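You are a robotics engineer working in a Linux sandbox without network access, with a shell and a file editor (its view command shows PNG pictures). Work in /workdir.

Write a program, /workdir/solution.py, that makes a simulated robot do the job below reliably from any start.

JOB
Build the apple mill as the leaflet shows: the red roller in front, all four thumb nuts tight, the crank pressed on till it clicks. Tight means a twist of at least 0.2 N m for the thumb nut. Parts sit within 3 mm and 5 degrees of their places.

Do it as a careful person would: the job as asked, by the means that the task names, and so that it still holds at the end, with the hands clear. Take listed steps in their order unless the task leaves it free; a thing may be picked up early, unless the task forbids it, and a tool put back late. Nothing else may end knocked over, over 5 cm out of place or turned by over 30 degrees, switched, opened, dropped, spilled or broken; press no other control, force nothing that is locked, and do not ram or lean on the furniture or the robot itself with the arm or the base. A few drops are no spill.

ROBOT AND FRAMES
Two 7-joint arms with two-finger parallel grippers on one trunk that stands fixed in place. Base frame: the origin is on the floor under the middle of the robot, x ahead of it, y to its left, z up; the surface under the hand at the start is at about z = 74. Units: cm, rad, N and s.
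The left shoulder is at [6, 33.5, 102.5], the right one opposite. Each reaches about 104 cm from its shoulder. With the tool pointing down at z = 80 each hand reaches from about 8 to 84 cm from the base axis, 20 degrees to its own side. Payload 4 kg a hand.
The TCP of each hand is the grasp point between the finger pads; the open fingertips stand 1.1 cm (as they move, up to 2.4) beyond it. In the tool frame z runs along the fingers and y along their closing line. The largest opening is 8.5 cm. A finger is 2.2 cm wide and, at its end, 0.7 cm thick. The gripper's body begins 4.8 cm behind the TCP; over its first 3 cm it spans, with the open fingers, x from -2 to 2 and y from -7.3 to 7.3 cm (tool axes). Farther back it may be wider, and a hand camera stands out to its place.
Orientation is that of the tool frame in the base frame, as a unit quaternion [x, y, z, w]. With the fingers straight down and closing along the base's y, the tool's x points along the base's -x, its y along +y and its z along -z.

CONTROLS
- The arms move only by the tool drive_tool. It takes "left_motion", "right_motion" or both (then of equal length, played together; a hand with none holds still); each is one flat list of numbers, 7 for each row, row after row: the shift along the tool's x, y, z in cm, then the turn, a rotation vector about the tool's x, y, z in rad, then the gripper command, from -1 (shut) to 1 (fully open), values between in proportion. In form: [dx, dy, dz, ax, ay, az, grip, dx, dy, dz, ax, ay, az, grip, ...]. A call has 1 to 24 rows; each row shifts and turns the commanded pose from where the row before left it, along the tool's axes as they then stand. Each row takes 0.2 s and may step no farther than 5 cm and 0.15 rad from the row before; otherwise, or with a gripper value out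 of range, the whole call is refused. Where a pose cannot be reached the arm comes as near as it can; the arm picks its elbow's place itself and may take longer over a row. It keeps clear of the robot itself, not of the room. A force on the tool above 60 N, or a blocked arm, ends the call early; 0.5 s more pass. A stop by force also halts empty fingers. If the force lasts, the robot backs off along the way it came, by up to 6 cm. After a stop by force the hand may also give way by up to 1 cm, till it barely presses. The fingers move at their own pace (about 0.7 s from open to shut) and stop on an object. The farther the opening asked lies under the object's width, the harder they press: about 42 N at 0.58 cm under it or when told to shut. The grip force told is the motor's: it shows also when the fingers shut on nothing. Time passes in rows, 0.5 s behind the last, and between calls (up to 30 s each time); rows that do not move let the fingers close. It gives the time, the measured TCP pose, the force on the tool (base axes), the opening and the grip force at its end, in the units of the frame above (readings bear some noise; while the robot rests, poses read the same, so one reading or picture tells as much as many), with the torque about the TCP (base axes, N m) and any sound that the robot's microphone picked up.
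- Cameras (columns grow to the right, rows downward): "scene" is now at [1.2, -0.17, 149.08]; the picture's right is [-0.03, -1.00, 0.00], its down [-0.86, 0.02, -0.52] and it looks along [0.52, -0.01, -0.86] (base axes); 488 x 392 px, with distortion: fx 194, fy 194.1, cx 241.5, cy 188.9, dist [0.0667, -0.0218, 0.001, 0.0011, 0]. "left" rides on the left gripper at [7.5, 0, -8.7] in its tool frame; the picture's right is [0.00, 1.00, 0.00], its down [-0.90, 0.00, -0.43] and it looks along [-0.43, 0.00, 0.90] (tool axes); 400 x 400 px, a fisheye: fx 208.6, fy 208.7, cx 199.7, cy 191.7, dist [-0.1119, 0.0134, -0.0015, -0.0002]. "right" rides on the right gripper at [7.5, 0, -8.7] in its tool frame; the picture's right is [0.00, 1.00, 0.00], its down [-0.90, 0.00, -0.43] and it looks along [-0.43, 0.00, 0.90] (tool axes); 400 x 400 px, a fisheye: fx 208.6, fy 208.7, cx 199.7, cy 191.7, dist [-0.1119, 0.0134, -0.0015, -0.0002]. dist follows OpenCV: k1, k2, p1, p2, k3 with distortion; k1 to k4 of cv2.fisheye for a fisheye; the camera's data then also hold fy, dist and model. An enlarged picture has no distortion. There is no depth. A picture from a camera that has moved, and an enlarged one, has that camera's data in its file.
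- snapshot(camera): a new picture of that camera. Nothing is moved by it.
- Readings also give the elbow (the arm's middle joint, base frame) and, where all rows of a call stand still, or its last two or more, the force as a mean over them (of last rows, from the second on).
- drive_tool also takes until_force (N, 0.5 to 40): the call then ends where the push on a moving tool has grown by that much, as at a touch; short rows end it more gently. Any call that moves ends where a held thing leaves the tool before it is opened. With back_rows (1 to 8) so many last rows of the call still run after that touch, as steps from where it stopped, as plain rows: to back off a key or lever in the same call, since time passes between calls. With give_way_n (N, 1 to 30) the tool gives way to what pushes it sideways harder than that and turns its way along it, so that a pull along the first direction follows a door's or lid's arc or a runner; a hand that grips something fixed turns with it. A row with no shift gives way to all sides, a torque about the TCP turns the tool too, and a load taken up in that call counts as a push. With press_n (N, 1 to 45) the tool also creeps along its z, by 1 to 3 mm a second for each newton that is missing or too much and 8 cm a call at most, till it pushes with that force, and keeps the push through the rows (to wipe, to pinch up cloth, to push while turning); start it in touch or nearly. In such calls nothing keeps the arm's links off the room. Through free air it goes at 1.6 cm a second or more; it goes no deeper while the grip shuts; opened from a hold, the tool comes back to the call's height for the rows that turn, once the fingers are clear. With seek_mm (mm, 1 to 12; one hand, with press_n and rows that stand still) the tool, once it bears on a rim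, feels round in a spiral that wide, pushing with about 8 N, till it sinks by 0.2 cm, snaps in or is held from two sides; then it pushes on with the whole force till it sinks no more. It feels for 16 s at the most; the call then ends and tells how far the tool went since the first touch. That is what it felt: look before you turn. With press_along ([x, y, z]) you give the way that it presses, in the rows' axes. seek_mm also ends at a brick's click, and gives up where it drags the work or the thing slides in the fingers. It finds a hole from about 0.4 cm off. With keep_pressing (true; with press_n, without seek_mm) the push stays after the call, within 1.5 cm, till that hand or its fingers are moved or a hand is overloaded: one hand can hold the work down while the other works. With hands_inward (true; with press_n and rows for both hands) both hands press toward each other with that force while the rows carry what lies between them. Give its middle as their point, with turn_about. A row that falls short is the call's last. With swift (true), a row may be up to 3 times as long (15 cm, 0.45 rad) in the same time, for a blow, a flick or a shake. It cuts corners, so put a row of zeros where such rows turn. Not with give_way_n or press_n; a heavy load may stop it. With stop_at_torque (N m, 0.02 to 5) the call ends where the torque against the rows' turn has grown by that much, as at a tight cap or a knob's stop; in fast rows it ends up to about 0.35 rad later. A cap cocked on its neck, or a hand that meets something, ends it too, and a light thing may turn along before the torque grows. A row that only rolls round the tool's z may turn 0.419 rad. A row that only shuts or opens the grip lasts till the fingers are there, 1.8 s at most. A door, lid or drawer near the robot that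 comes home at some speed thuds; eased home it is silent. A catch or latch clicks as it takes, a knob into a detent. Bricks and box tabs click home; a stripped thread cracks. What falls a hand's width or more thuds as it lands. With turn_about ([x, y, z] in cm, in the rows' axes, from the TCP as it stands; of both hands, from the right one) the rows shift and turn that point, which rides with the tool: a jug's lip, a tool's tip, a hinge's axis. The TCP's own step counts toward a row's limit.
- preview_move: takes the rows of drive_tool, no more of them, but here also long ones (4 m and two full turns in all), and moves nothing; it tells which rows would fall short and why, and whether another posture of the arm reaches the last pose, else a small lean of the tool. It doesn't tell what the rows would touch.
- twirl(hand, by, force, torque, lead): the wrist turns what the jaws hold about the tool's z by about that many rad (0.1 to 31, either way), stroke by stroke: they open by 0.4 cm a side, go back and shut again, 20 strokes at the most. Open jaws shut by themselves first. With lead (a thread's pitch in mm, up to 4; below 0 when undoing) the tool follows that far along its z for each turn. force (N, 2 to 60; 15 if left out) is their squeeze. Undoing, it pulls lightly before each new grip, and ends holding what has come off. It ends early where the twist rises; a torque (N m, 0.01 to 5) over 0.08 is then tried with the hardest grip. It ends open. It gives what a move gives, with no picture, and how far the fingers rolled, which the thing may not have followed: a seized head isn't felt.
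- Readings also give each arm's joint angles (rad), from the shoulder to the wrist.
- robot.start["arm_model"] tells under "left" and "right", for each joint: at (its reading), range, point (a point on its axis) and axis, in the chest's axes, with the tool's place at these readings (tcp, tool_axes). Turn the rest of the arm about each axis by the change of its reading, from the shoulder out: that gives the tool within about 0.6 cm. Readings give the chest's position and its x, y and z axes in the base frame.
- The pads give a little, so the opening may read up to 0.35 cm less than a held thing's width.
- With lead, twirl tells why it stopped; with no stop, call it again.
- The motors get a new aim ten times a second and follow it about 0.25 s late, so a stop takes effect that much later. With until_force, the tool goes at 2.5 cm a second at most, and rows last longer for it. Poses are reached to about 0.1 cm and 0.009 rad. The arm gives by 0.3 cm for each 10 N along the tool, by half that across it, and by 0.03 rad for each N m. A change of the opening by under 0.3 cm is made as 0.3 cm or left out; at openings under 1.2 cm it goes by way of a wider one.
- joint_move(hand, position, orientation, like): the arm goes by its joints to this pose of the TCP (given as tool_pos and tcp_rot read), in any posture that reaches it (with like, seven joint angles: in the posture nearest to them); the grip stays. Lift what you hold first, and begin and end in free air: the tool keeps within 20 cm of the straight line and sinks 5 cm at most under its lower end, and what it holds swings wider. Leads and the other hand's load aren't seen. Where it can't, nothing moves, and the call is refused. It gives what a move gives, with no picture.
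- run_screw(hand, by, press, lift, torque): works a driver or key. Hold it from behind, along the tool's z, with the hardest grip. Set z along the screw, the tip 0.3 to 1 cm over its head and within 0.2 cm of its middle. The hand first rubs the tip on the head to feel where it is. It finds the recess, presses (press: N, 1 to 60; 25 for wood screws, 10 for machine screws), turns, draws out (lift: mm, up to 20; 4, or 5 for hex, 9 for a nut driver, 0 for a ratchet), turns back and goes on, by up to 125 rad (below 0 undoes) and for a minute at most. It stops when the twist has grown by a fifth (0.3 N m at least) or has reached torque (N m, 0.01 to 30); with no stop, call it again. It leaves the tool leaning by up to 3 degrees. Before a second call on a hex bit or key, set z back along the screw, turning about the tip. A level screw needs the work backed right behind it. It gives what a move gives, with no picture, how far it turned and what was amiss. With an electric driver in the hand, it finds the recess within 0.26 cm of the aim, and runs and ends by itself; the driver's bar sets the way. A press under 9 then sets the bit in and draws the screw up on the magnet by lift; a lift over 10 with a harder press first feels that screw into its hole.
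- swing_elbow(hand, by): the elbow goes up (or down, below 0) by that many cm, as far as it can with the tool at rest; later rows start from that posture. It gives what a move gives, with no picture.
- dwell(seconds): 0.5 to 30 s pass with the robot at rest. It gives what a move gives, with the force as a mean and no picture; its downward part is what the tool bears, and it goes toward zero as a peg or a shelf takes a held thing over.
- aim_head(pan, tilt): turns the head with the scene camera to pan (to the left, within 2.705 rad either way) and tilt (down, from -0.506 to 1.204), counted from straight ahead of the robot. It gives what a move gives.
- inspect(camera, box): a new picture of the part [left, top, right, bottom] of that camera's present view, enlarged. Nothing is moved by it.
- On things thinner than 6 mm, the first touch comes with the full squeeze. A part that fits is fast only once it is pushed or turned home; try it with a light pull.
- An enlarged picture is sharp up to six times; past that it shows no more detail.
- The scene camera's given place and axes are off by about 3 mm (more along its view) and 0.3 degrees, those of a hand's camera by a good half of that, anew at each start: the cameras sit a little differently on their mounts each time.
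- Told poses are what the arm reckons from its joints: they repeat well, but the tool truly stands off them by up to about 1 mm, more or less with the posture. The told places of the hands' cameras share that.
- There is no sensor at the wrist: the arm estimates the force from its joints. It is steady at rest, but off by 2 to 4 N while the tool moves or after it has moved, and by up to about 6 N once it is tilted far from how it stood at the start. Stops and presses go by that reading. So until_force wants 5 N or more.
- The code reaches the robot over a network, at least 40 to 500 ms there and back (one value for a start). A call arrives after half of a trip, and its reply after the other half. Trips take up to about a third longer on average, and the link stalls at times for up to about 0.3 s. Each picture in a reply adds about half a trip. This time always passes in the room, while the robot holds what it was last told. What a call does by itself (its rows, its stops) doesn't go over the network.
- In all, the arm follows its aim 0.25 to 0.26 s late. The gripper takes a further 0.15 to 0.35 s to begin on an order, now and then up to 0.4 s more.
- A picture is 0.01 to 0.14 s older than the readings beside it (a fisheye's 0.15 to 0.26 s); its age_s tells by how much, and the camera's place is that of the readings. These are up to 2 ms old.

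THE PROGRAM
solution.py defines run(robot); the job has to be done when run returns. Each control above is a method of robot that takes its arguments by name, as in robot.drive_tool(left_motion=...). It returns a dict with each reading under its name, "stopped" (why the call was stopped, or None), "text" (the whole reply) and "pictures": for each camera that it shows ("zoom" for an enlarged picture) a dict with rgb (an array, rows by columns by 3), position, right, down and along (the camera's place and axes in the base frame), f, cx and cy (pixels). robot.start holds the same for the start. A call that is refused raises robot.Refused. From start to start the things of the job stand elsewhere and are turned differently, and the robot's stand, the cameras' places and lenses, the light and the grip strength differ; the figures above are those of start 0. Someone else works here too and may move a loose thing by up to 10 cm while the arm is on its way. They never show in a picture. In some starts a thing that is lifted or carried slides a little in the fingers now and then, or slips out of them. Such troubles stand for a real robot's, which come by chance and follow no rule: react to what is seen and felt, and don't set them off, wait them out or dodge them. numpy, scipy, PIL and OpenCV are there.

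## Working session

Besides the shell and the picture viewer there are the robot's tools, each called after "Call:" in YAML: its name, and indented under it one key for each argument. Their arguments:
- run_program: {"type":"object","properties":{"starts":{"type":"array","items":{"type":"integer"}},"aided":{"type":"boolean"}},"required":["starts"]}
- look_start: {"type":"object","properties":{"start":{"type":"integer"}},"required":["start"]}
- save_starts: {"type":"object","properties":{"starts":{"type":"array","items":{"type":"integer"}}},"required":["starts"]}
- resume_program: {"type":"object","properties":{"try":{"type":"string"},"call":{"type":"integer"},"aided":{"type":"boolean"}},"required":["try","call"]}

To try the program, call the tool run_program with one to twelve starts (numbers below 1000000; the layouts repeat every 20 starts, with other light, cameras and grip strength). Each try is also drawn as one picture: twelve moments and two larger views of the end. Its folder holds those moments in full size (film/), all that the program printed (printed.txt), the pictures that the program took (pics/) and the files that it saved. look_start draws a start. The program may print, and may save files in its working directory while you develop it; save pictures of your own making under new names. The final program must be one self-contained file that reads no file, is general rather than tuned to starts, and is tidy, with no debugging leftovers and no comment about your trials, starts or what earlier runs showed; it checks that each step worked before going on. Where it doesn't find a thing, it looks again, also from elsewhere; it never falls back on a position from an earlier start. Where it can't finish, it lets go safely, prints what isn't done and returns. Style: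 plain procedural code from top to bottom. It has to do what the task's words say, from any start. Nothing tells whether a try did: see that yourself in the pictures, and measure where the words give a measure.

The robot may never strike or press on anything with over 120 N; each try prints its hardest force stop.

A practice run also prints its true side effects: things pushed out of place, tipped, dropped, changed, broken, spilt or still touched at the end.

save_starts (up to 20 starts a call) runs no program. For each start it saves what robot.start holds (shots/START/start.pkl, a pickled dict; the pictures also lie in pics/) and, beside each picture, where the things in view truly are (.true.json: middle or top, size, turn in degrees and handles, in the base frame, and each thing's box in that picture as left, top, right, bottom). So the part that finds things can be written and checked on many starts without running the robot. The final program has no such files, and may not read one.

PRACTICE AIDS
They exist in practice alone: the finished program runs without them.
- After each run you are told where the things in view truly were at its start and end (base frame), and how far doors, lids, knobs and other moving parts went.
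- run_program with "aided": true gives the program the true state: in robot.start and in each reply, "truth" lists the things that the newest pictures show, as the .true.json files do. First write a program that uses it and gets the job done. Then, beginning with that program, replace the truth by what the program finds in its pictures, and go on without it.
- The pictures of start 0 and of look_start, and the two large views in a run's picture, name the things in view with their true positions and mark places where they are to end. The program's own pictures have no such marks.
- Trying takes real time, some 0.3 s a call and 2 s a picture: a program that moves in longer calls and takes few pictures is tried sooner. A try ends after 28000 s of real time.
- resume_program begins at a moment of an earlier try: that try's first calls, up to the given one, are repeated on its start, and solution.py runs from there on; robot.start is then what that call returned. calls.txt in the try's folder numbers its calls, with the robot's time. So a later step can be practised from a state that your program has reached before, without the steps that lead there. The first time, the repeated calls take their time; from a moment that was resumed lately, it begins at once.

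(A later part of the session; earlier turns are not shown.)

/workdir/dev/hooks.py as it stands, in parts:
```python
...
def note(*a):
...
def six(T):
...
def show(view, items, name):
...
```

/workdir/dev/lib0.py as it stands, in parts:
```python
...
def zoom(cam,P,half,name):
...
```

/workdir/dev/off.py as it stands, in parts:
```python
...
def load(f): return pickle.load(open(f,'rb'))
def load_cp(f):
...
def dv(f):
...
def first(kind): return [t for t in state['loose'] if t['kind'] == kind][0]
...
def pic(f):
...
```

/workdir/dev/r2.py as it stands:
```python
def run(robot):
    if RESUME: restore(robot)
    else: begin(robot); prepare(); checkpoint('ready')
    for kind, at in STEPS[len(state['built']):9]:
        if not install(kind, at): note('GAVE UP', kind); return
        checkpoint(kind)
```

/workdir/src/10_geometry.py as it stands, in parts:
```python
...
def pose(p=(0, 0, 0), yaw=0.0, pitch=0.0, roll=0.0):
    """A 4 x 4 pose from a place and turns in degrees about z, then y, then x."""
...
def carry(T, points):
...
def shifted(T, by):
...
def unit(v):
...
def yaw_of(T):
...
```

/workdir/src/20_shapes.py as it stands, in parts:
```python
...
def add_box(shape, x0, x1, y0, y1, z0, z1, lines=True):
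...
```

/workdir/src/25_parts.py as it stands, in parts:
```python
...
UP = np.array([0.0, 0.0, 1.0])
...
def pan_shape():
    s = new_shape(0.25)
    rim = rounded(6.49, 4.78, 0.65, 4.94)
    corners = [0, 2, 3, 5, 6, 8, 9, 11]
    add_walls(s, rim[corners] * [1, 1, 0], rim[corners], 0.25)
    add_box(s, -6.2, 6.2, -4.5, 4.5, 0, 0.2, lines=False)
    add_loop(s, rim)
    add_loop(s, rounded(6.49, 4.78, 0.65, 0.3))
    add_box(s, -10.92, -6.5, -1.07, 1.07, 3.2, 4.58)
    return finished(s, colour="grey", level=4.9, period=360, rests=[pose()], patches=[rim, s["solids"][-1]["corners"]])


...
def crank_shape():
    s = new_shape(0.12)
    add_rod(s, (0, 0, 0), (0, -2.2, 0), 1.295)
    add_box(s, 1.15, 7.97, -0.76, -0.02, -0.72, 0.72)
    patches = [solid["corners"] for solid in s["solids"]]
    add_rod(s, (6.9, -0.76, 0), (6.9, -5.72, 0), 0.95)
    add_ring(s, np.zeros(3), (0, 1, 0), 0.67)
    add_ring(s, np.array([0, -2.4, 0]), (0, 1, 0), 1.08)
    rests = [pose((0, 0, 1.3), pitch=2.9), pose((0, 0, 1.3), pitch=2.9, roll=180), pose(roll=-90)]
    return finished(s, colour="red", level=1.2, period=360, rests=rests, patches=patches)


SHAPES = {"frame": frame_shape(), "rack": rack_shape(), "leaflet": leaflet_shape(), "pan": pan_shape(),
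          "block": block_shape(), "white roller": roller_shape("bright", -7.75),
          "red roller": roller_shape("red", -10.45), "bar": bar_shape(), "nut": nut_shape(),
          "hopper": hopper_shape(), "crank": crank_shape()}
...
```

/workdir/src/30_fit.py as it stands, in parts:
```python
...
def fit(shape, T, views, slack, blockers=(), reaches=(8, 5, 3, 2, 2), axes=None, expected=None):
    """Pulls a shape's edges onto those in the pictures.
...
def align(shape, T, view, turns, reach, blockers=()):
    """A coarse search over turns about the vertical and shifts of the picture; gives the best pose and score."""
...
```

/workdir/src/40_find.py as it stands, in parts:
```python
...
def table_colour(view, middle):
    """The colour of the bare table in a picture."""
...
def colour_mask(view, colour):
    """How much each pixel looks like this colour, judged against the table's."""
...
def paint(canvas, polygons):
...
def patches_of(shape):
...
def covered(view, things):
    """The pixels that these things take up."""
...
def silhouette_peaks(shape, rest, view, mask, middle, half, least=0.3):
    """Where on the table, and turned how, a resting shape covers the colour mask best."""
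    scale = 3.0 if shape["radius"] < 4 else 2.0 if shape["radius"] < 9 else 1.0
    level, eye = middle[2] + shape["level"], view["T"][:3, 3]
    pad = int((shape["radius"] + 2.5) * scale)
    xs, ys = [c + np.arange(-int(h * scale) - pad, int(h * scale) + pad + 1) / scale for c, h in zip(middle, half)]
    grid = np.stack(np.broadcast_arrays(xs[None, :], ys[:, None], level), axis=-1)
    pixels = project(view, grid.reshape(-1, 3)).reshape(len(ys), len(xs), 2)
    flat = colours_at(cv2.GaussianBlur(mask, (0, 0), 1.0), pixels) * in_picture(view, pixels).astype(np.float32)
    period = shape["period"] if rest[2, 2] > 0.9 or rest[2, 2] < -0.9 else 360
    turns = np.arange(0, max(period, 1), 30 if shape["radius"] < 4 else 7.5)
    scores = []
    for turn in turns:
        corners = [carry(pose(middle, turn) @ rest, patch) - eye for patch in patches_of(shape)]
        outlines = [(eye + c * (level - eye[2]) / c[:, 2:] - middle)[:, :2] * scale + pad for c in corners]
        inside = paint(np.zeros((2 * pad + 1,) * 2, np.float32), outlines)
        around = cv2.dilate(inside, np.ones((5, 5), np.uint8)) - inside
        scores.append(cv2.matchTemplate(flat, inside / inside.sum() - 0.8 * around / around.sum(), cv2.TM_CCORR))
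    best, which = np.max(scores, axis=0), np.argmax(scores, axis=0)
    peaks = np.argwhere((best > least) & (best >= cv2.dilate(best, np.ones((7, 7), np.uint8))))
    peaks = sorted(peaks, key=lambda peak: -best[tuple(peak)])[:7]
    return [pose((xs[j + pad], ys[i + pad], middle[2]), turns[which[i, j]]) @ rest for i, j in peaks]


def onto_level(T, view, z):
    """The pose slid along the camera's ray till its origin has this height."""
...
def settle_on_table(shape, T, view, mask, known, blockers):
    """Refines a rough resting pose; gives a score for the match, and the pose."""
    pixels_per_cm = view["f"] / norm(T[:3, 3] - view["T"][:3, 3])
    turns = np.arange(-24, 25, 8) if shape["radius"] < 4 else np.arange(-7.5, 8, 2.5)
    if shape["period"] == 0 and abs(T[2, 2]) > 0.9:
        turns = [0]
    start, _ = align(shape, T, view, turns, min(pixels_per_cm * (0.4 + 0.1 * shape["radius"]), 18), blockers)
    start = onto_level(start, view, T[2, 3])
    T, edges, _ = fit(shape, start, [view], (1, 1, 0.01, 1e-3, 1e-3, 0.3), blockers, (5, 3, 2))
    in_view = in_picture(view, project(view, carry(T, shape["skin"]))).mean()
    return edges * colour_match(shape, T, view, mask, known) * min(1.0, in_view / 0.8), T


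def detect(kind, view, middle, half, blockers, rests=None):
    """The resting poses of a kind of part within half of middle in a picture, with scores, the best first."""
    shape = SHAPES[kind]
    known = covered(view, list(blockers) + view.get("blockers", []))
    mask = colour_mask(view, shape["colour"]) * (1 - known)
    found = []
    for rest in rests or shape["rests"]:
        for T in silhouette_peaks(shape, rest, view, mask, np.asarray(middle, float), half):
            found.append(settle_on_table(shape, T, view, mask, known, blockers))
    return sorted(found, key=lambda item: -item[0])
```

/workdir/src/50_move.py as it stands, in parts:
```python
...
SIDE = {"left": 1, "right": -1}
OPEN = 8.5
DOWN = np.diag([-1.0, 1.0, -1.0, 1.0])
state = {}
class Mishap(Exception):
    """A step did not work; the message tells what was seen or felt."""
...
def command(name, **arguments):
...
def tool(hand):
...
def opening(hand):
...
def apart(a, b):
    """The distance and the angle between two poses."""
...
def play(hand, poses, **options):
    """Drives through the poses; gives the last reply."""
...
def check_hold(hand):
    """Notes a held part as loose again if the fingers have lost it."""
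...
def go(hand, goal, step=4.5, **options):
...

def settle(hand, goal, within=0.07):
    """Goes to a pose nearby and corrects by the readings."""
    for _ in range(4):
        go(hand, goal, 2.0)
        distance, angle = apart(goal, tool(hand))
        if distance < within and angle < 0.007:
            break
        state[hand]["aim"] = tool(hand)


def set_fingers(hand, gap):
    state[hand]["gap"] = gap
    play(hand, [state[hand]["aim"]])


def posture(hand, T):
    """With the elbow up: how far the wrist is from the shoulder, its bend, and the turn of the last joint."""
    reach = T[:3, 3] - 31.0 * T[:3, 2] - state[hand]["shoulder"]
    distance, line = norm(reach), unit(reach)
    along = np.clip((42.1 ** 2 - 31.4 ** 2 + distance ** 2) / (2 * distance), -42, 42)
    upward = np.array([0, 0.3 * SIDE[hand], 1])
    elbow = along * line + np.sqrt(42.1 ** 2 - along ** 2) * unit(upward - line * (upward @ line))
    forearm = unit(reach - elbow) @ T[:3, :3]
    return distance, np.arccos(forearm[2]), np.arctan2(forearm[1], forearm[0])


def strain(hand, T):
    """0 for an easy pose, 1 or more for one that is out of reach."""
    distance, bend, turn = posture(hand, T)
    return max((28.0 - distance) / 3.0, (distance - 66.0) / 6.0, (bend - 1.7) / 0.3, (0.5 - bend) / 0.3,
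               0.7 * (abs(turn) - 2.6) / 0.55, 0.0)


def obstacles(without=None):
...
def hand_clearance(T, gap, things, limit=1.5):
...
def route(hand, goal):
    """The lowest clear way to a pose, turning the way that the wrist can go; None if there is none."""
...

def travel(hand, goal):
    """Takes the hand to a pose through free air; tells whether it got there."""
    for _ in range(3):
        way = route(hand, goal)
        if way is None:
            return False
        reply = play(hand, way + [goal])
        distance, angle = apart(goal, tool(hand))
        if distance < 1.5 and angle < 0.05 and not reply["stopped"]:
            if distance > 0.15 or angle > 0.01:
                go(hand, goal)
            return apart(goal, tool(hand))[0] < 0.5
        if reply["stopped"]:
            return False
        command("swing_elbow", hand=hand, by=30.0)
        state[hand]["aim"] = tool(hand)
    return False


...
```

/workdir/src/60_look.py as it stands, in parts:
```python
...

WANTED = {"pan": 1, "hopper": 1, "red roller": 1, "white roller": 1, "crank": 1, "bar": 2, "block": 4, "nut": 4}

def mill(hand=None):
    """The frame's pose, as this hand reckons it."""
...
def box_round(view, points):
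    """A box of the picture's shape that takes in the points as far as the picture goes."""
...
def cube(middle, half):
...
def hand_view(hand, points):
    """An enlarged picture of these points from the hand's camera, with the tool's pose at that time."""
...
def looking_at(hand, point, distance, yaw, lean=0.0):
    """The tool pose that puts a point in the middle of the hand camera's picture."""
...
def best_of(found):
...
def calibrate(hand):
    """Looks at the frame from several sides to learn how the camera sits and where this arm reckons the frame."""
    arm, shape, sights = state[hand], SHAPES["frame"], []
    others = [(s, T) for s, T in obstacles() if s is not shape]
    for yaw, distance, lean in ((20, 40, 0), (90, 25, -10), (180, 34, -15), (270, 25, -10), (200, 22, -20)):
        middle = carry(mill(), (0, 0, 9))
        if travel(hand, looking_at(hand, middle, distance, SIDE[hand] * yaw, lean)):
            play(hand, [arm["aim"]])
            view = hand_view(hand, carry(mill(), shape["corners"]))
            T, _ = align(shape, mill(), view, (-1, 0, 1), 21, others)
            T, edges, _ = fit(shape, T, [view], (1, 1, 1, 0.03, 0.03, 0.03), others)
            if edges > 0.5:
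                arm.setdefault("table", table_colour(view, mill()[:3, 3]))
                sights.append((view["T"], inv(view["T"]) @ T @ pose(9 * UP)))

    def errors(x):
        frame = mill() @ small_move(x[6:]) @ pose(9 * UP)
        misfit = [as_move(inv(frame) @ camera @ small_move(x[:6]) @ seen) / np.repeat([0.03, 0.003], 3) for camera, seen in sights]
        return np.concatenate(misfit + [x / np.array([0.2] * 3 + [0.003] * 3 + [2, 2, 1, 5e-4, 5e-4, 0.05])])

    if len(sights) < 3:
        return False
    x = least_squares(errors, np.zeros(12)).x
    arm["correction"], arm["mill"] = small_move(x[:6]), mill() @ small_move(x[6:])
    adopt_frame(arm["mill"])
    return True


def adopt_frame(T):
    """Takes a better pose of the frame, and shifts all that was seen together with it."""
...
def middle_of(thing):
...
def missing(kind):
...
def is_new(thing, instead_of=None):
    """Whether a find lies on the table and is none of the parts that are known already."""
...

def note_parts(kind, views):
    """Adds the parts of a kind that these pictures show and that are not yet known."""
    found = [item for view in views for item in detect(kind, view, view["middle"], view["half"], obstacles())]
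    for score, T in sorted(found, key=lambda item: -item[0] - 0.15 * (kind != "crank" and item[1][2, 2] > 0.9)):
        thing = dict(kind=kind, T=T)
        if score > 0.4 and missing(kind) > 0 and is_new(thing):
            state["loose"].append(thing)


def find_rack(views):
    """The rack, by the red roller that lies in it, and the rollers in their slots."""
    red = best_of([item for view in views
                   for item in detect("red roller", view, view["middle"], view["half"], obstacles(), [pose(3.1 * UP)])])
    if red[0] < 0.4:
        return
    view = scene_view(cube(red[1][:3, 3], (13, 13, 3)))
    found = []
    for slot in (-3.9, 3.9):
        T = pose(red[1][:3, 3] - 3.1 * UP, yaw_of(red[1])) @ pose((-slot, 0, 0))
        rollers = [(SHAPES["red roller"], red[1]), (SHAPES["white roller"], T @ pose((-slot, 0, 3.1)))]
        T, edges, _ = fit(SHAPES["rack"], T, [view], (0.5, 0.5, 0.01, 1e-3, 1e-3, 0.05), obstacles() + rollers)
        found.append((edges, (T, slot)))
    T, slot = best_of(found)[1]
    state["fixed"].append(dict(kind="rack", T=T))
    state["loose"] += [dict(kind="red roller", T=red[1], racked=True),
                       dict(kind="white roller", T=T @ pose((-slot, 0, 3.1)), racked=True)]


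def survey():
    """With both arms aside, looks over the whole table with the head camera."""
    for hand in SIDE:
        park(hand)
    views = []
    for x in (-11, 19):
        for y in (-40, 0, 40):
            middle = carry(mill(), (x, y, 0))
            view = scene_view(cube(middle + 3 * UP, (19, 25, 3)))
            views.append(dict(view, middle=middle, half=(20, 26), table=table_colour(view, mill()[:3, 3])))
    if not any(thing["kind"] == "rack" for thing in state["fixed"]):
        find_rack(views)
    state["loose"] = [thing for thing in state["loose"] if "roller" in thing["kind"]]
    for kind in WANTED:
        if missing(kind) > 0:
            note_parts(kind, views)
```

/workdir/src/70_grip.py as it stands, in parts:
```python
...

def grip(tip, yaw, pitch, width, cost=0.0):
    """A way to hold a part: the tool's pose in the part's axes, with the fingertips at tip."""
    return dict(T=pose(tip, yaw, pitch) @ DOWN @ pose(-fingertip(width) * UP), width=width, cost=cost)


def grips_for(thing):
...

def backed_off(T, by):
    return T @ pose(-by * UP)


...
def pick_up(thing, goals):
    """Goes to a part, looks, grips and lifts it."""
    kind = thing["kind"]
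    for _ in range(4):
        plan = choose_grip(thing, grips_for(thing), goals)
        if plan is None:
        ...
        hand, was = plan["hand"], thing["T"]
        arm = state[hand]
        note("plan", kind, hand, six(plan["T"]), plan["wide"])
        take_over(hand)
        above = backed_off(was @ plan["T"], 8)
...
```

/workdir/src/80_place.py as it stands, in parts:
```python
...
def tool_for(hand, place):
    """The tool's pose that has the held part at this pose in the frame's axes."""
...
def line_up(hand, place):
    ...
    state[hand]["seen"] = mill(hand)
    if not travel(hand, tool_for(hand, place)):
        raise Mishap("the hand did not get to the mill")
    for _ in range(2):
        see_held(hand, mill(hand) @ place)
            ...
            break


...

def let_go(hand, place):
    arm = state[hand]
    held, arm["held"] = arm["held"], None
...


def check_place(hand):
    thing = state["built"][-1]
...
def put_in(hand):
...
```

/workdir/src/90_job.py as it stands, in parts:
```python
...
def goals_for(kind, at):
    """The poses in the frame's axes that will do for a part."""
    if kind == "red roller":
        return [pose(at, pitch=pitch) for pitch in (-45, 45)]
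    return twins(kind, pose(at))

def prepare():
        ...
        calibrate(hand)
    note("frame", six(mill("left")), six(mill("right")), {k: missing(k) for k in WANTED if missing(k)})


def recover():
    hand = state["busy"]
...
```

View /workdir/pics/a.png

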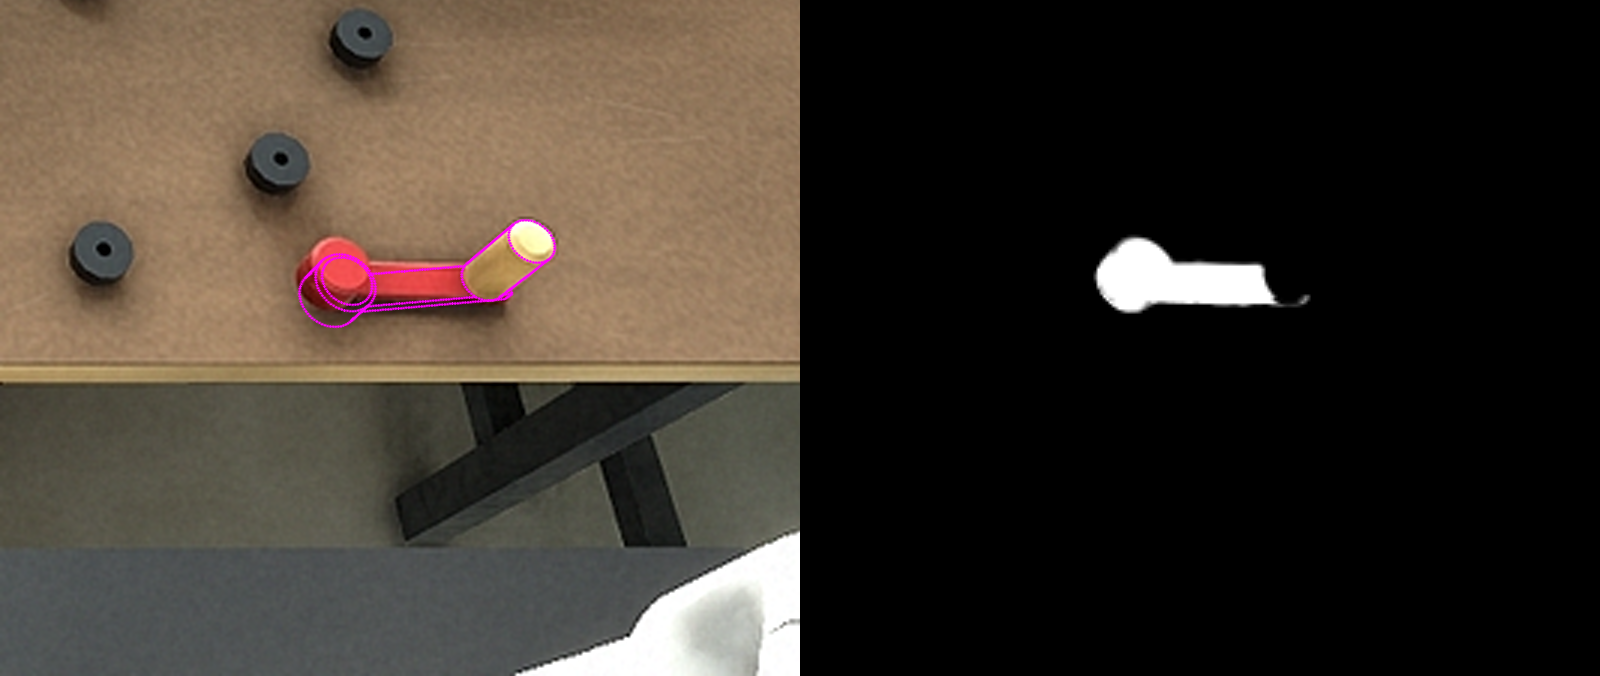

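```bash
cd /workdir; python3 - <<'E'
p='/workdir/src/40_find.py'; s=open(p).read()
old=s[s.index('        corners = [carry(pose(middle, turn) @ rest, patch)'):s.index('        scores.append(cv2.matchTemplate')]
s=s.replace(old,'''        masks = []
        for patches in (patches_of(shape), [solid["corners"] for solid in shape["solids"]]):
            rays = [carry(pose(middle, turn) @ rest, patch) - eye for patch in patches]
            outlines = [(eye + ray * (level - eye[2]) / ray[:, 2:] - middle)[:, :2] * scale + pad for ray in rays]
            masks.append(paint(np.zeros((2 * pad + 1,) * 2, np.float32), outlines))
        inside, whole = masks[0], np.maximum(*masks)
        around = cv2.dilate(whole, np.ones((5, 5), np.uint8)) - whole
''')
s=s.replace('''    T, edges, _ = fit(shape, start, [view], (1, 1, 0.01, 1e-3, 1e-3, 0.3), blockers, (5, 3, 2))
''','''    T, edges, _ = max((fit(shape, start, [view], (1, 1, 0.01, 1e-3, 1e-3, 0.3), blockers, reaches)
                       for reaches in ((5, 3, 2), (10, 8, 5, 3, 2))), key=lambda result: result[1])
''')
a=s.index('def detect(')
s=s[:a]+'''def detect(kind, view, middle, half, blockers, rests=None, guesses=()):
    """The resting poses of a kind of part within half of middle in a picture, with scores, the best first."""
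    shape = SHAPES[kind]
    known = covered(view, list(blockers) + view.get("blockers", []))
    mask = colour_mask(view, shape["colour"]) * (1 - known)
    starts = [T for rest in rests or shape["rests"] for T in silhouette_peaks(shape, rest, view, mask, middle, half)]
    if kind == "pan":
        starts += [T @ pose(yaw=180) for T in starts]
    found = [settle_on_table(shape, T, view, mask, known, blockers) for T in starts + list(guesses)]
    return sorted(found, key=lambda item: -item[0])
'''
open(p,'w').write(s)
E
cat > dev/t6.py <<'E'
# survey regression on the tiles of finished runs
exec(open('/workdir/dev/off.py').read())
import sys,time
NM={'pulp pan':'pan','bearing block':'block','drive roller':'red roller','idle roller':'white roller','clamp bar':'bar','apple hopper':'hopper','thumb nut':'nut','mill crank':'crank','mill leaflet':'leaflet'}
def truth(s):
    T={}
    for c in ('scene','left','right'):
        for t in json.load(open(f'/workdir/shots/{s%20}/pics/000_{c}.true.json'))['things']: T[(t['name'],tuple(t['centre']))]=t
    return [dict(t,kind=NM[t['name']]) for t in T.values()]
if __name__=='__main__':
  for run in sys.argv[1:]:
    s=int(run.split('start')[1]); load_cp(glob.glob(f'/workdir/runs/{run}/cp_*ready.bin')[0]); tr=truth(s)
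    files=sorted(glob.glob(f'/workdir/runs/{run}/pics/*zoom.png'))[2:8]; views=[]
    for f,(x,y) in zip(files,[(x,y) for x in (-11,19) for y in (-40,0,40)]):
        v=pic(f); v['T']=shifted(v['T'],state['scene shift']); views.append(dict(v,middle=carry(mill(),(x,y,0)),half=(20,26),table=table_colour(v,mill()[:3,3])))
    state['loose']=[t for t in state['loose'] if 'roller' in t['kind']]
    t0=time.time(); line=[]
    for kind in WANTED:
        if missing(kind)<=0: continue
        found=sorted([i for v in views for i in detect(kind,v,v['middle'],v['half'],obstacles())],key=lambda i:-i[0]); kept=[]
        for sc,T in found:
            th=dict(kind=kind,T=T)
            if is_new(th) and all(norm(middle_of(th)-middle_of(k))>2 for _,k in kept): kept.append((sc,th))
        out=[]
        for sc,th in kept[:WANTED[kind]+2]:
            d=min(norm(middle_of(th)[:2]-t['centre'][:2]) for t in tr if t['kind']==kind)
            out.append(f"{sc:.2f}"+('' if d<.7 else f'({d:.1f})' if d<3 else 'X')+('' if th['T'][2,2]>.9 else '~'))
        state['loose']+=[th for sc,th in kept[:WANTED[kind]] if sc>.4]
        line.append(kind+' '+' '.join(out))
    print(run,' | '.join(line),f'{time.time()-t0:.0f}s')
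E
python3 dev/t6.py 014_start1 014_start7; cat > dev/t5.py <<'E'
exec(open('/workdir/dev/off.py').read())
load_cp(glob.glob('/workdir/runs/014_start7/cp_*ready.bin')[0])
for f in sorted(glob.glob('/workdir/runs/014_start7/0[45]*lookpan.pkl')):
    v,D=dv(f); v['table']=state['left']['table']; th=first('pan')
    print([(round(float(sc),2),round(yaw_of(T))) for sc,T in detect('pan',v,th['T'][:3,3],(2,2),obstacles(th))], round(yaw_of(th['T'])))
E
python3 dev/t5.py
```

```text
014_start1 pan 0.90 0.62X 0.33X | hopper 0.70 0.32X 0.17X | crank 0.70 0.36X~ 0.33(2.4)~ | bar 0.72 0.71 | block 0.81~ 0.64 0.62 0.61 | nut 0.78 0.78 0.75 0.69 0.17X~ 0.16X~ 18s
014_start7 pan 0.87 0.62X 0.37X | hopper 0.83 0.21X 0.20X | crank 0.66~ 0.23(1.2)~ 0.22(1.8) | bar 0.86 0.72 0.27X 0.25X | block 0.80 0.79~ 0.74~ 0.69 | nut 0.80 0.80 0.80 0.79 0.27X 0.15X~ 18s
[(0.25, 41), (0.14, -146)] -123
[(0.73, 55), (0.42, -130)] -123
[(0.85, -124), (0.55, 56)] -123
[(0.24, 40), (0.12, -144)] -123
[(0.79, -125), (0.72, 55)] -123
```

```bash
cd /workdir; python3 - <<'E'
p='/workdir/src/25_parts.py'; s=open(p).read()
s=s.replace("""    add_box(s, -10.92, -6.5, -1.07, 1.07, 3.2, 4.58)""","""    s["spacing"] = 0.08
    add_box(s, -10.92, -6.5, -1.07, 1.07, 3.2, 4.58)""")
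open(p,'w').write(s)

p='/workdir/src/50_move.py'; s=open(p).read()
a=s.index('def settle('); b=s.index('def set_fingers')
s=s[:a]+'''def settle(hand, goal, within=0.07):
    """Goes to a pose nearby and corrects by the readings."""
    for _ in range(3):
        go(hand, goal, 2.0)
        distance, angle = apart(goal, tool(hand))
        if distance < within and angle < 0.008:
            return
        state[hand]["aim"] = tool(hand)
    if distance > 0.4 or angle > 0.04:
        raise Mishap("the arm fell short")


'''+s[b:]
a=s.index('def travel(')
s=s[:a]+'''def raise_elbow(hand):
    """Keeps the elbow in the posture that the planning counts on."""
    if state["reply"][hand + "_elbow"][2] < elbow_up(hand, tool(hand))[0][2] - 5:
        command("swing_elbow", hand=hand, by=30.0)
        state[hand]["aim"] = tool(hand)


def parking(hand):
    return pose((25, 62 * SIDE[hand], 112), 140 * SIDE[hand]) @ DOWN


def untangle(hand):
    """Lifts the hand and takes the arm by its joints to the posture in which it parks."""
    arm, goal = state[hand], parking(hand)
    go(hand, shifted(arm["aim"], max(114 - arm["aim"][2, 3], 0) * UP))
    if tool(hand)[2, 3] > 108 and "parked joints" in arm:
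        try:
            command("joint_move", hand=hand, position=goal[:3, 3].tolist(), like=arm["parked joints"],
                    orientation=Rotation.from_matrix(goal[:3, :3]).as_quat().tolist())
        except state["robot"].Refused:
            return
        arm["aim"] = tool(hand)
        check_hold(hand)


def travel(hand, goal):
    """Takes the hand to a pose through free air."""
    for attempt in range(4):
        way = route(hand, goal)
        if way is None and attempt > 0:
            break
        if way is not None:
            if play(hand, way + [goal])["stopped"]:
                raise Mishap("the arm was stopped on its way")
            raise_elbow(hand)
            distance, angle = apart(goal, tool(hand))
            if distance < 1.5 and angle < 0.05:
                return settle(hand, goal, 0.15) if distance > 0.15 or angle > 0.01 else None
        if way is None or attempt > 0:
            untangle(hand)
    raise Mishap("the arm found no way")


def park(hand):
    if apart(parking(hand), tool(hand))[0] > 2:
        travel(hand, parking(hand))
        state[hand].setdefault("parked joints", [float(q) for q in state["reply"][hand + "_joint angles"]])


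def take_over(hand):
    """Makes room for this hand by parking the other."""
    for other in SIDE:
        if other != hand:
            park(other)
    state["busy"] = hand
'''
a=s.index('def posture('); b=s.index('def strain(')
s=s[:a]+'''def elbow_up(hand, T):
    """The places of the elbow and the wrist for a pose of the tool, with the elbow up."""
    shoulder, wrist = state[hand]["shoulder"], T[:3, 3] - 31.0 * T[:3, 2]
    distance, line = norm(wrist - shoulder), unit(wrist - shoulder)
    along = np.clip((42.1 ** 2 - 31.4 ** 2 + distance ** 2) / (2 * distance), -42, 42)
    upward = np.array([0, 0.3 * SIDE[hand], 1])
    return shoulder + along * line + np.sqrt(42.1 ** 2 - along ** 2) * unit(upward - line * (upward @ line)), wrist


def posture(hand, T):
    """How far the wrist is from the shoulder, its bend, and the turn of the last joint."""
    elbow, wrist = elbow_up(hand, T)
    forearm = unit(wrist - elbow) @ T[:3, :3]
    return norm(wrist - state[hand]["shoulder"]), np.arccos(forearm[2]), np.arctan2(forearm[1], forearm[0])


'''+s[b:]
open(p,'w').write(s)

p='/workdir/src/60_look.py'; s=open(p).read()
s=s.replace('WANTED = {"pan": 1, "hopper": 1,','WANTED = {"hopper": 1, "pan": 1,')
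old=s[s.index('        middle = carry(mill(), (0, 0, 9))'):s.index('    def errors(x):')]
s=s.replace(old,'''        try:
            travel(hand, looking_at(hand, carry(mill(), (0, 0, 9)), distance, SIDE[hand] * yaw, lean))
        except Mishap:
            continue
        view = hand_view(hand, carry(mill(), shape["corners"]))
        T, _ = align(shape, mill(), view, (-1, 0, 1), 21, others)
        T, edges, _ = fit(shape, T, [view], (1, 1, 1, 0.03, 0.03, 0.03), others)
        if edges > 0.5:
            arm.setdefault("table", table_colour(view, mill()[:3, 3]))
            sights.append((view["T"], inv(view["T"]) @ T @ pose(9 * UP)))

''')
s=s.replace('''    if len(sights) < 3:
        return False
''','''    if len(sights) < 2:
        raise Mishap("the " + hand + " hand's camera did not show the frame")
''').replace('''    adopt_frame(arm["mill"])
    return True
''','''    adopt_frame(arm["mill"])
''')
s=s.replace('''    arm = state[hand]
    box = box_round(dict(arm["lens"]''','''    arm = state[hand]
    play(hand, [arm["aim"]])
    box = box_round(dict(arm["lens"]''')
a=s.index('def note_parts('); b=s.index('def find_rack(')
s=s[:a]+'''def note_parts(views):
    """Adds the parts that these pictures show and that are not yet known; upright ones are the likelier."""
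    for kind in WANTED:
        if missing(kind) > 0:
            found = [item for view in views for item in detect(kind, view, view["middle"], view["half"], obstacles())]
            for score, T in sorted(found, key=lambda item: -item[0] - 0.15 * (kind != "crank" and item[1][2, 2] > 0.9)):
                if score > 0.4 and missing(kind) > 0 and is_new(dict(kind=kind, T=T)):
                    state["loose"].append(dict(kind=kind, T=T))
                    note("found", kind, round(score, 2), six(T))


'''+s[b:]
s=s.replace("racked=True","perched=True")
a=s.index('    state["loose"] = [thing for thing in state["loose"] if "roller" in')
s=s[:a]+'''    note_parts(views)


def look_over(spot):
    """Looks straight down on a spot of the table with the hand that gets there best, and notes what lies there."""
    options = []
    for hand in SIDE:
        for yaw in range(0, 360, 45):
            T = looking_at(hand, spot, 38, yaw, -20)
            cost = 3 * strain(hand, T) + 0.2 * apart(T, tool(hand))[1] + 0.5 * (hand != state["busy"])
            if strain(hand, T) < 1 and hand_clearance(T, OPEN, obstacles(), 2.0) >= 2.0:
                options.append((-cost, (hand, T)))
    if options:
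        hand, T = best_of(options)[1]
        take_over(hand)
        state[hand]["gap"] = OPEN
        travel(hand, T)
        view = hand_view(hand, cube(spot, (18, 18, 0)))
        show(view, obstacles(), "over")
        note_parts([dict(view, middle=spot, half=(18, 18), table=table_colour(view, spot))])


def search(kind, near):
    """Looks for a kind of part until none is missing: near a point, with the head, then all over with the hands."""
    near = np.r_[near[:2], state["table"]]
    spots = [carry(mill(), (x, y, 0)) for x in (-12, 16) for y in (-48, -24, 0, 24, 48)]
    look_over(near)
    if missing(kind) > 0:
        survey()
    for spot in sorted(spots, key=lambda spot: norm(spot - near)):
        if missing(kind) > 0:
            look_over(spot)
'''
open(p,'w').write(s)

p='/workdir/src/70_grip.py'; s=open(p).read()
a=s.index('def backed_off(')
s=s[:a]+'''def rough_grips(thing):
    """Ways to take a part however it lies, with the fingers closing level; they do not serve to put it in."""
    grips = []
    for point, closing, width in PINCHES[thing["kind"]]:
        line = thing["T"][:3, :3] @ closing
        heading = np.degrees(np.arctan2(line[1], line[0]))
        for yaw in (heading - 90, heading + 90) if abs(line[2]) < 0.25 else ():
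            for pitch in (0, 15, -15, 30, -30, 40, -40, 50, -50):
                tip = carry(thing["T"], point) + 0.6 * pose(yaw=yaw, pitch=pitch)[:3, :3] @ -UP
                tip[2] = max(tip[2], state["table"] + 0.25 + 1.1 * abs(np.sin(np.radians(pitch))))
                way = grip(tip, yaw, pitch, width, abs(pitch) / 60)
                grips.append(dict(way, T=inv(thing["T"]) @ way["T"]))
    return grips


def backed_off(T, by):
    return T @ pose(-by * UP)


def choose_grip(thing, grips, goals):
    """The best hand, grip, opening and goal for taking a part to one of the goals, or None.

    A goal is a cost and a pose in the frame's axes."""
    around, options = obstacles(thing), []
    for way in grips:
        pick = thing["T"] @ way["T"]
        reach = {hand: max(strain(hand, backed_off(pick, by)) for by in (0, 8)) for hand in SIDE}
        puts = [(cost, goal, mill() @ goal @ way["T"]) for cost, goal in goals]
        puts = [(cost, goal, put) for cost, goal, put in puts if put[2, 2] < -0.45]
        if min(reach.values()) >= 1 or pick[2, 2] > -0.45 or not puts:
            continue
        rooms = [(min(hand_clearance(backed_off(pick, by), gap, around, 1.0) for gap in (way["width"], wide) for by in (0, 3, 7))
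                  + 0.1 * (wide - way["width"]), wide) for wide in way["width"] + np.array([2.4, 1.6, 1.0])]
        room, wide = max(rooms)
        for goal_cost, goal, put in puts if room > 0.4 else []:
            room_there = min(hand_clearance(put, gap, around, 0.6) for gap in (way["width"], way["width"] + 0.9))
            for hand in SIDE:
                effort = max(reach[hand], strain(hand, put), strain(hand, backed_off(put, 6)))
                if effort < 1 and room_there > 0.05:
                    cost = way["cost"] + goal_cost + 4 * effort ** 2 - 2 * room - 2 * room_there
                    cost += 0.13 * apart(pick, put)[1] + 0.5 * (hand != state["busy"]) - 0.01 * SIDE[hand] * (pick + put)[1, 3]
                    options.append((-cost, dict(way, hand=hand, wide=wide, goal=goal, cost=cost)))
    return best_of(options)[1]


def twins(kind, T):
    """The poses that look the same as this one."""
    period = SHAPES[kind]["period"] or 90
    return [T @ pose(yaw=turn) for turn in range(0, 360, period)]


def nearest_twin(kind, T, like):
    if SHAPES[kind]["period"] == 0:
        return T @ pose(yaw=yaw_of(inv(T) @ like))
    return min(twins(kind, T), key=lambda twin: apart(twin, like)[1])


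def free_spot(kind, near, without=None):
    """A place on the table, in the frame's axes, with room round it for a part and a hand."""
    taken = np.vstack([carry(inv(mill()) @ T, shape["skin"]) for shape, T in obstacles(without)])
    near, radius, spots = carry(inv(mill()), near), SHAPES[kind]["radius"], []
    for x in np.arange(-20 + radius, 24, 2.0):
        for y in np.arange(-54 + radius, 55 - radius, 2.0):
            room = (norm(taken[:, :2] - (x, y), axis=1) - np.minimum(taken[:, 2], 9.0)).min() - radius
            effort = min(strain(hand, mill() @ pose((x, y, 3)) @ DOWN) for hand in SIDE)
            spots.append((min(room, 4.0) - 0.06 * norm(near[:2] - (x, y)) - 5 * effort, np.array([x, y, 0])))
    return best_of(spots)[1]


def resting_goals(kind, spot):
    """The ways to lay a part on a spot, the handier ones at less cost."""
    return [(3.0 * rank, twin) for rank, rest in enumerate(SHAPES[kind]["rests"][:3])
            for yaw in range(0, 360, 45) for twin in twins(kind, pose(spot + 0.15 * UP, yaw) @ rest)[:2]]


def plan_for(thing, goals):
    """A plan to take a part to its place or, failing that, to where and how it can be gripped better."""
    plan = choose_grip(thing, grips_for(thing), goals)
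    if plan is None:
        spot = free_spot(thing["kind"], thing["T"][:3, 3], thing)
        plan = choose_grip(thing, rough_grips(thing), resting_goals(thing["kind"], spot))
        return plan and dict(plan, aside=True)
    return dict(plan, aside=False)


def forget(thing):
    state["loose"] = [other for other in state["loose"] if other is not thing]


def look_again(hand, thing):
    """Measures a part anew from close by; tells whether it is there."""
    kind, others = thing["kind"], obstacles(thing)
    shape, was = SHAPES[kind], thing["T"]
    view = hand_view(hand, cube(middle_of(thing), np.array([2, 2, 0]) + shape["size"].max() / 2))
    view["table"] = state[hand]["table"]
    ground = np.r_[was[:2, 3], mill(hand)[2, 3]]
    if thing.get("perched"):
        T, _ = align(shape, was, view, (-1, 0, 1), 12, others)
        T, score, _ = fit(shape, onto_level(T, view, was[2, 3]), [view], (0.3, 0.3, 0.03, 0.003, 0.003, 0.02), others)
        found = [(score - 0.1, T)]
    else:
        found = detect(kind, view, ground, (2.0, 2.0), others, guesses=[shifted(was, (ground[2] - state["table"]) * UP)])
    score, T = best_of([(score, T) for score, T in found if is_new(dict(kind=kind, T=T), thing)])
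    note("look", kind, np.array([f[0] for f in found[:4]]), None if T is None else six(nearest_twin(kind, T, was) @ inv(was) @ pose(was[:3, 3])) - np.r_[was[:3, 3], 0, 0, 0])
    show(view, [(shape, was if T is None else T)], "look " + kind)
    if score > 0.35:
        thing["T"] = nearest_twin(kind, T, was)
    return score > 0.35


def pick_up(thing, goals):
    """Goes to a part, looks, grips and lifts it."""
    kind = thing["kind"]
    for _ in range(3):
        plan = plan_for(thing, goals)
        if plan is None:
            state["lost"] = thing
            raise Mishap("there is no way to grip the " + kind)
        hand, was = plan["hand"], thing["T"]
        arm = state[hand]
        note("plan", kind, hand, "aside" if plan["aside"] else "", six(plan["T"]), plan["wide"], round(plan["cost"], 1))
        take_over(hand)
        above = backed_off(was @ plan["T"], 8)
        arm["gap"] = OPEN if hand_clearance(above, OPEN, obstacles()) > 1.4 else plan["wide"]
        travel(hand, above)
        if not look_again(hand, thing):
            state["lost"] = thing
            raise Mishap("the " + kind + " is not where it was")
        distance, angle = apart(was, thing["T"])
        if distance < 0.8 and angle < 0.15:
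            break
    else:
        raise Mishap("the looks at the " + kind + " do not agree")
    pick = thing["T"] @ plan["T"]
    arm["gap"] = plan["wide"]
    settle(hand, backed_off(pick, 7.0), 0.12)
    if go(hand, pick, 0.5, until_force=8.0)["stopped"] or apart(pick, tool(hand))[0] > 0.4:
        raise Mishap("the fingers did not get down to the " + kind)
    set_fingers(hand, 0.0)
    note("gripped", opening(hand), plan["width"], six(inv(pick) @ tool(hand)))
    if abs(opening(hand) - plan["width"]) > 0.3:
        set_fingers(hand, plan["wide"])
        raise Mishap("the fingers did not close on the " + kind + " as meant")
    taken = inv(tool(hand)) @ thing["T"]
    taken[1, 3] = inv(plan["T"])[1, 3]
    arm["held"] = dict(plan, kind=kind, T=taken, taken=taken, lay=inv(mill(hand)) @ thing["T"])
    forget(thing)
    go(hand, shifted(pick, 4.0 * UP), 1.0)


def release(hand):
    arm = state[hand]
    width, arm["held"] = arm["held"]["width"], None
    set_fingers(hand, width + 0.9)
    go(hand, backed_off(arm["aim"], 7), 1.5)


def set_aside(hand, goal):
    """Lays the held part on the table at a pose in the frame's axes."""
    held = state[hand]["held"]
    put = mill(hand) @ goal @ inv(held["T"])
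    travel(hand, shifted(put, 2.0 * UP))
    go(hand, shifted(put, -0.8 * UP), 0.25, until_force=6.0)
    release(hand)
    state["loose"].append(dict(kind=held["kind"], T=shifted(mill() @ goal, -0.15 * UP)))
'''
s=s.replace('''def grip(tip''','''X, Y = np.eye(3)[:2]
PINCHES = {"pan": [((-9.3, 0, 3.3), Y, 2.2)], "hopper": [((0, 0, 8.2), X, 1.4)],
           "block": [((0, 0, 1.3), Y, 1.6), ((0, 0, 1.3), X, 2.4), ((0, 0, 1.3), UP, 2.6)],
           "white roller": [((0, 0, -0.4), X, 4.5)], "red roller": [((0, 0, -0.4), X, 4.5)],
           "bar": [((0, 0, 0.4), Y, 2.2), ((2.5, 0, 0.4), UP, 0.8), ((-2.5, 0, 0.4), UP, 0.8)],
           "nut": [((0, 0, 1.05), pose(yaw=yaw)[:3, 0], 2.65) for yaw in (0, 45, 90, 135)] + [((0, 0, 0.83), UP, 1.7)],
           "crank": [((0, -1.3, 0), UP, 2.6), ((0, -2.0, 0), X, 2.6), ((0, -1.2, 0), Y, 2.4)]}


def grip(tip''',1)
open(p,'w').write(s)

p='/workdir/src/25_parts.py'; s=open(p).read()
s=s.replace("rests = [pose((0, 0, 1.3), pitch=2.9), pose((0, 0, 1.3), pitch=2.9, roll=180), pose(roll=-90)]","rests = [pose(roll=-90), pose((0, 0, 1.3), pitch=2.9), pose((0, 0, 1.3), pitch=2.9, roll=180)]")
open(p,'w').write(s)

p='/workdir/src/80_place.py'; s=open(p).read()
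s=s.replace('''    if not travel(hand, tool_for(hand, place)):
        raise Mishap("the hand did not get to the mill")
''','''    travel(hand, tool_for(hand, place))
''')
a=s.index('def let_go('); b=s.index('def check_place')
s=s[:a]+s[b:]
s=s.replace('''    let_go(hand, place)
''','''    release(hand)
    state["built"].append(dict(kind=kind, T=mill(hand) @ place))
''')
open(p,'w').write(s)

p='/workdir/src/90_job.py'; s=open(p).read()
s=s.replace('''        return [pose(at, pitch=pitch) for pitch in (-45, 45)]
    return twins(kind, pose(at))''','''        return [(abs(abs(pitch) - 45) / 30, pose(at, pitch=pitch)) for pitch in (-60, -45, -30, 30, 45, 60)]
    return [(0.0, twin) for twin in twins(kind, pose(at))]''')
s=s.replace('''    note("frame"''','''    for kind in WANTED:
        if missing(kind) > 0:
            search(kind, carry(mill(), (15, 0, 0)))
    note("frame"''')
a=s.index('def recover(')
s=s[:a]+'''def back_out():
    """After a mishap, takes the hand a little way out of the work."""
    hand = state["busy"]
    arm = state[hand]
    if arm["held"]:
        go(hand, shifted(arm["aim"], 2.5 * UP), 1.0)
    elif hand_clearance(arm["aim"], arm["gap"], obstacles(), 4.0) < 4.0:
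        go(hand, backed_off(arm["aim"], 6), 1.5)


def fetch(kind, goals):
    """Picks up the handiest part of a kind, after looking for any that has gone missing."""
    lost, state["lost"] = state["lost"], None
    if lost:
        forget(lost)
        search(lost["kind"], middle_of(lost))
    if not any(thing["kind"] == kind for thing in state["loose"]) and not lost:
        search(kind, mill()[:3, 3])
    things = [thing for thing in state["loose"] if thing["kind"] == kind]
    if not things:
        raise Mishap("no " + kind + " is in sight")
    plans = [choose_grip(thing, grips_for(thing), goals) for thing in things] if len(things) > 1 else [None]
    pick_up(things[int(np.argmin([plan["cost"] if plan else np.inf for plan in plans]))], goals)


def install(kind, at):
    """Gets one part into its place; tells whether that worked."""
    troubled = False
    for _ in range(10):
        try:
            if troubled:
                troubled = False
                back_out()
            if not state[state["busy"]]["held"]:
                fetch(kind, goals_for(kind, at))
            hand = state["busy"]
            if state[hand]["held"]["aside"]:
                set_aside(hand, state[hand]["held"]["goal"])
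            else:
                put_in(hand)
                return True
        except Mishap as mishap:
            note("MISHAP", mishap)
            troubled = True
    return False
'''
open(p,'w').write(s)
E
cat > dev/sum.sh <<'E'
#!/bin/bash
# sum.sh run... : the telling lines of tries
for r in "$@"; do echo "== $r"; grep -E 'MISHAP|GAVE|Error|error|File "sol|placed|seek|aside|out of reach|left the tool|frame \[.*\{|sound|heard|twirl|click|not done|Not done' /workdir/runs/$r/printed.txt | cut -c1-${W:-150}; done
E
chmod +x dev/sum.sh; dev/build.sh dev/hooks.py dev/r2.py
```

```text
1482 lines
```

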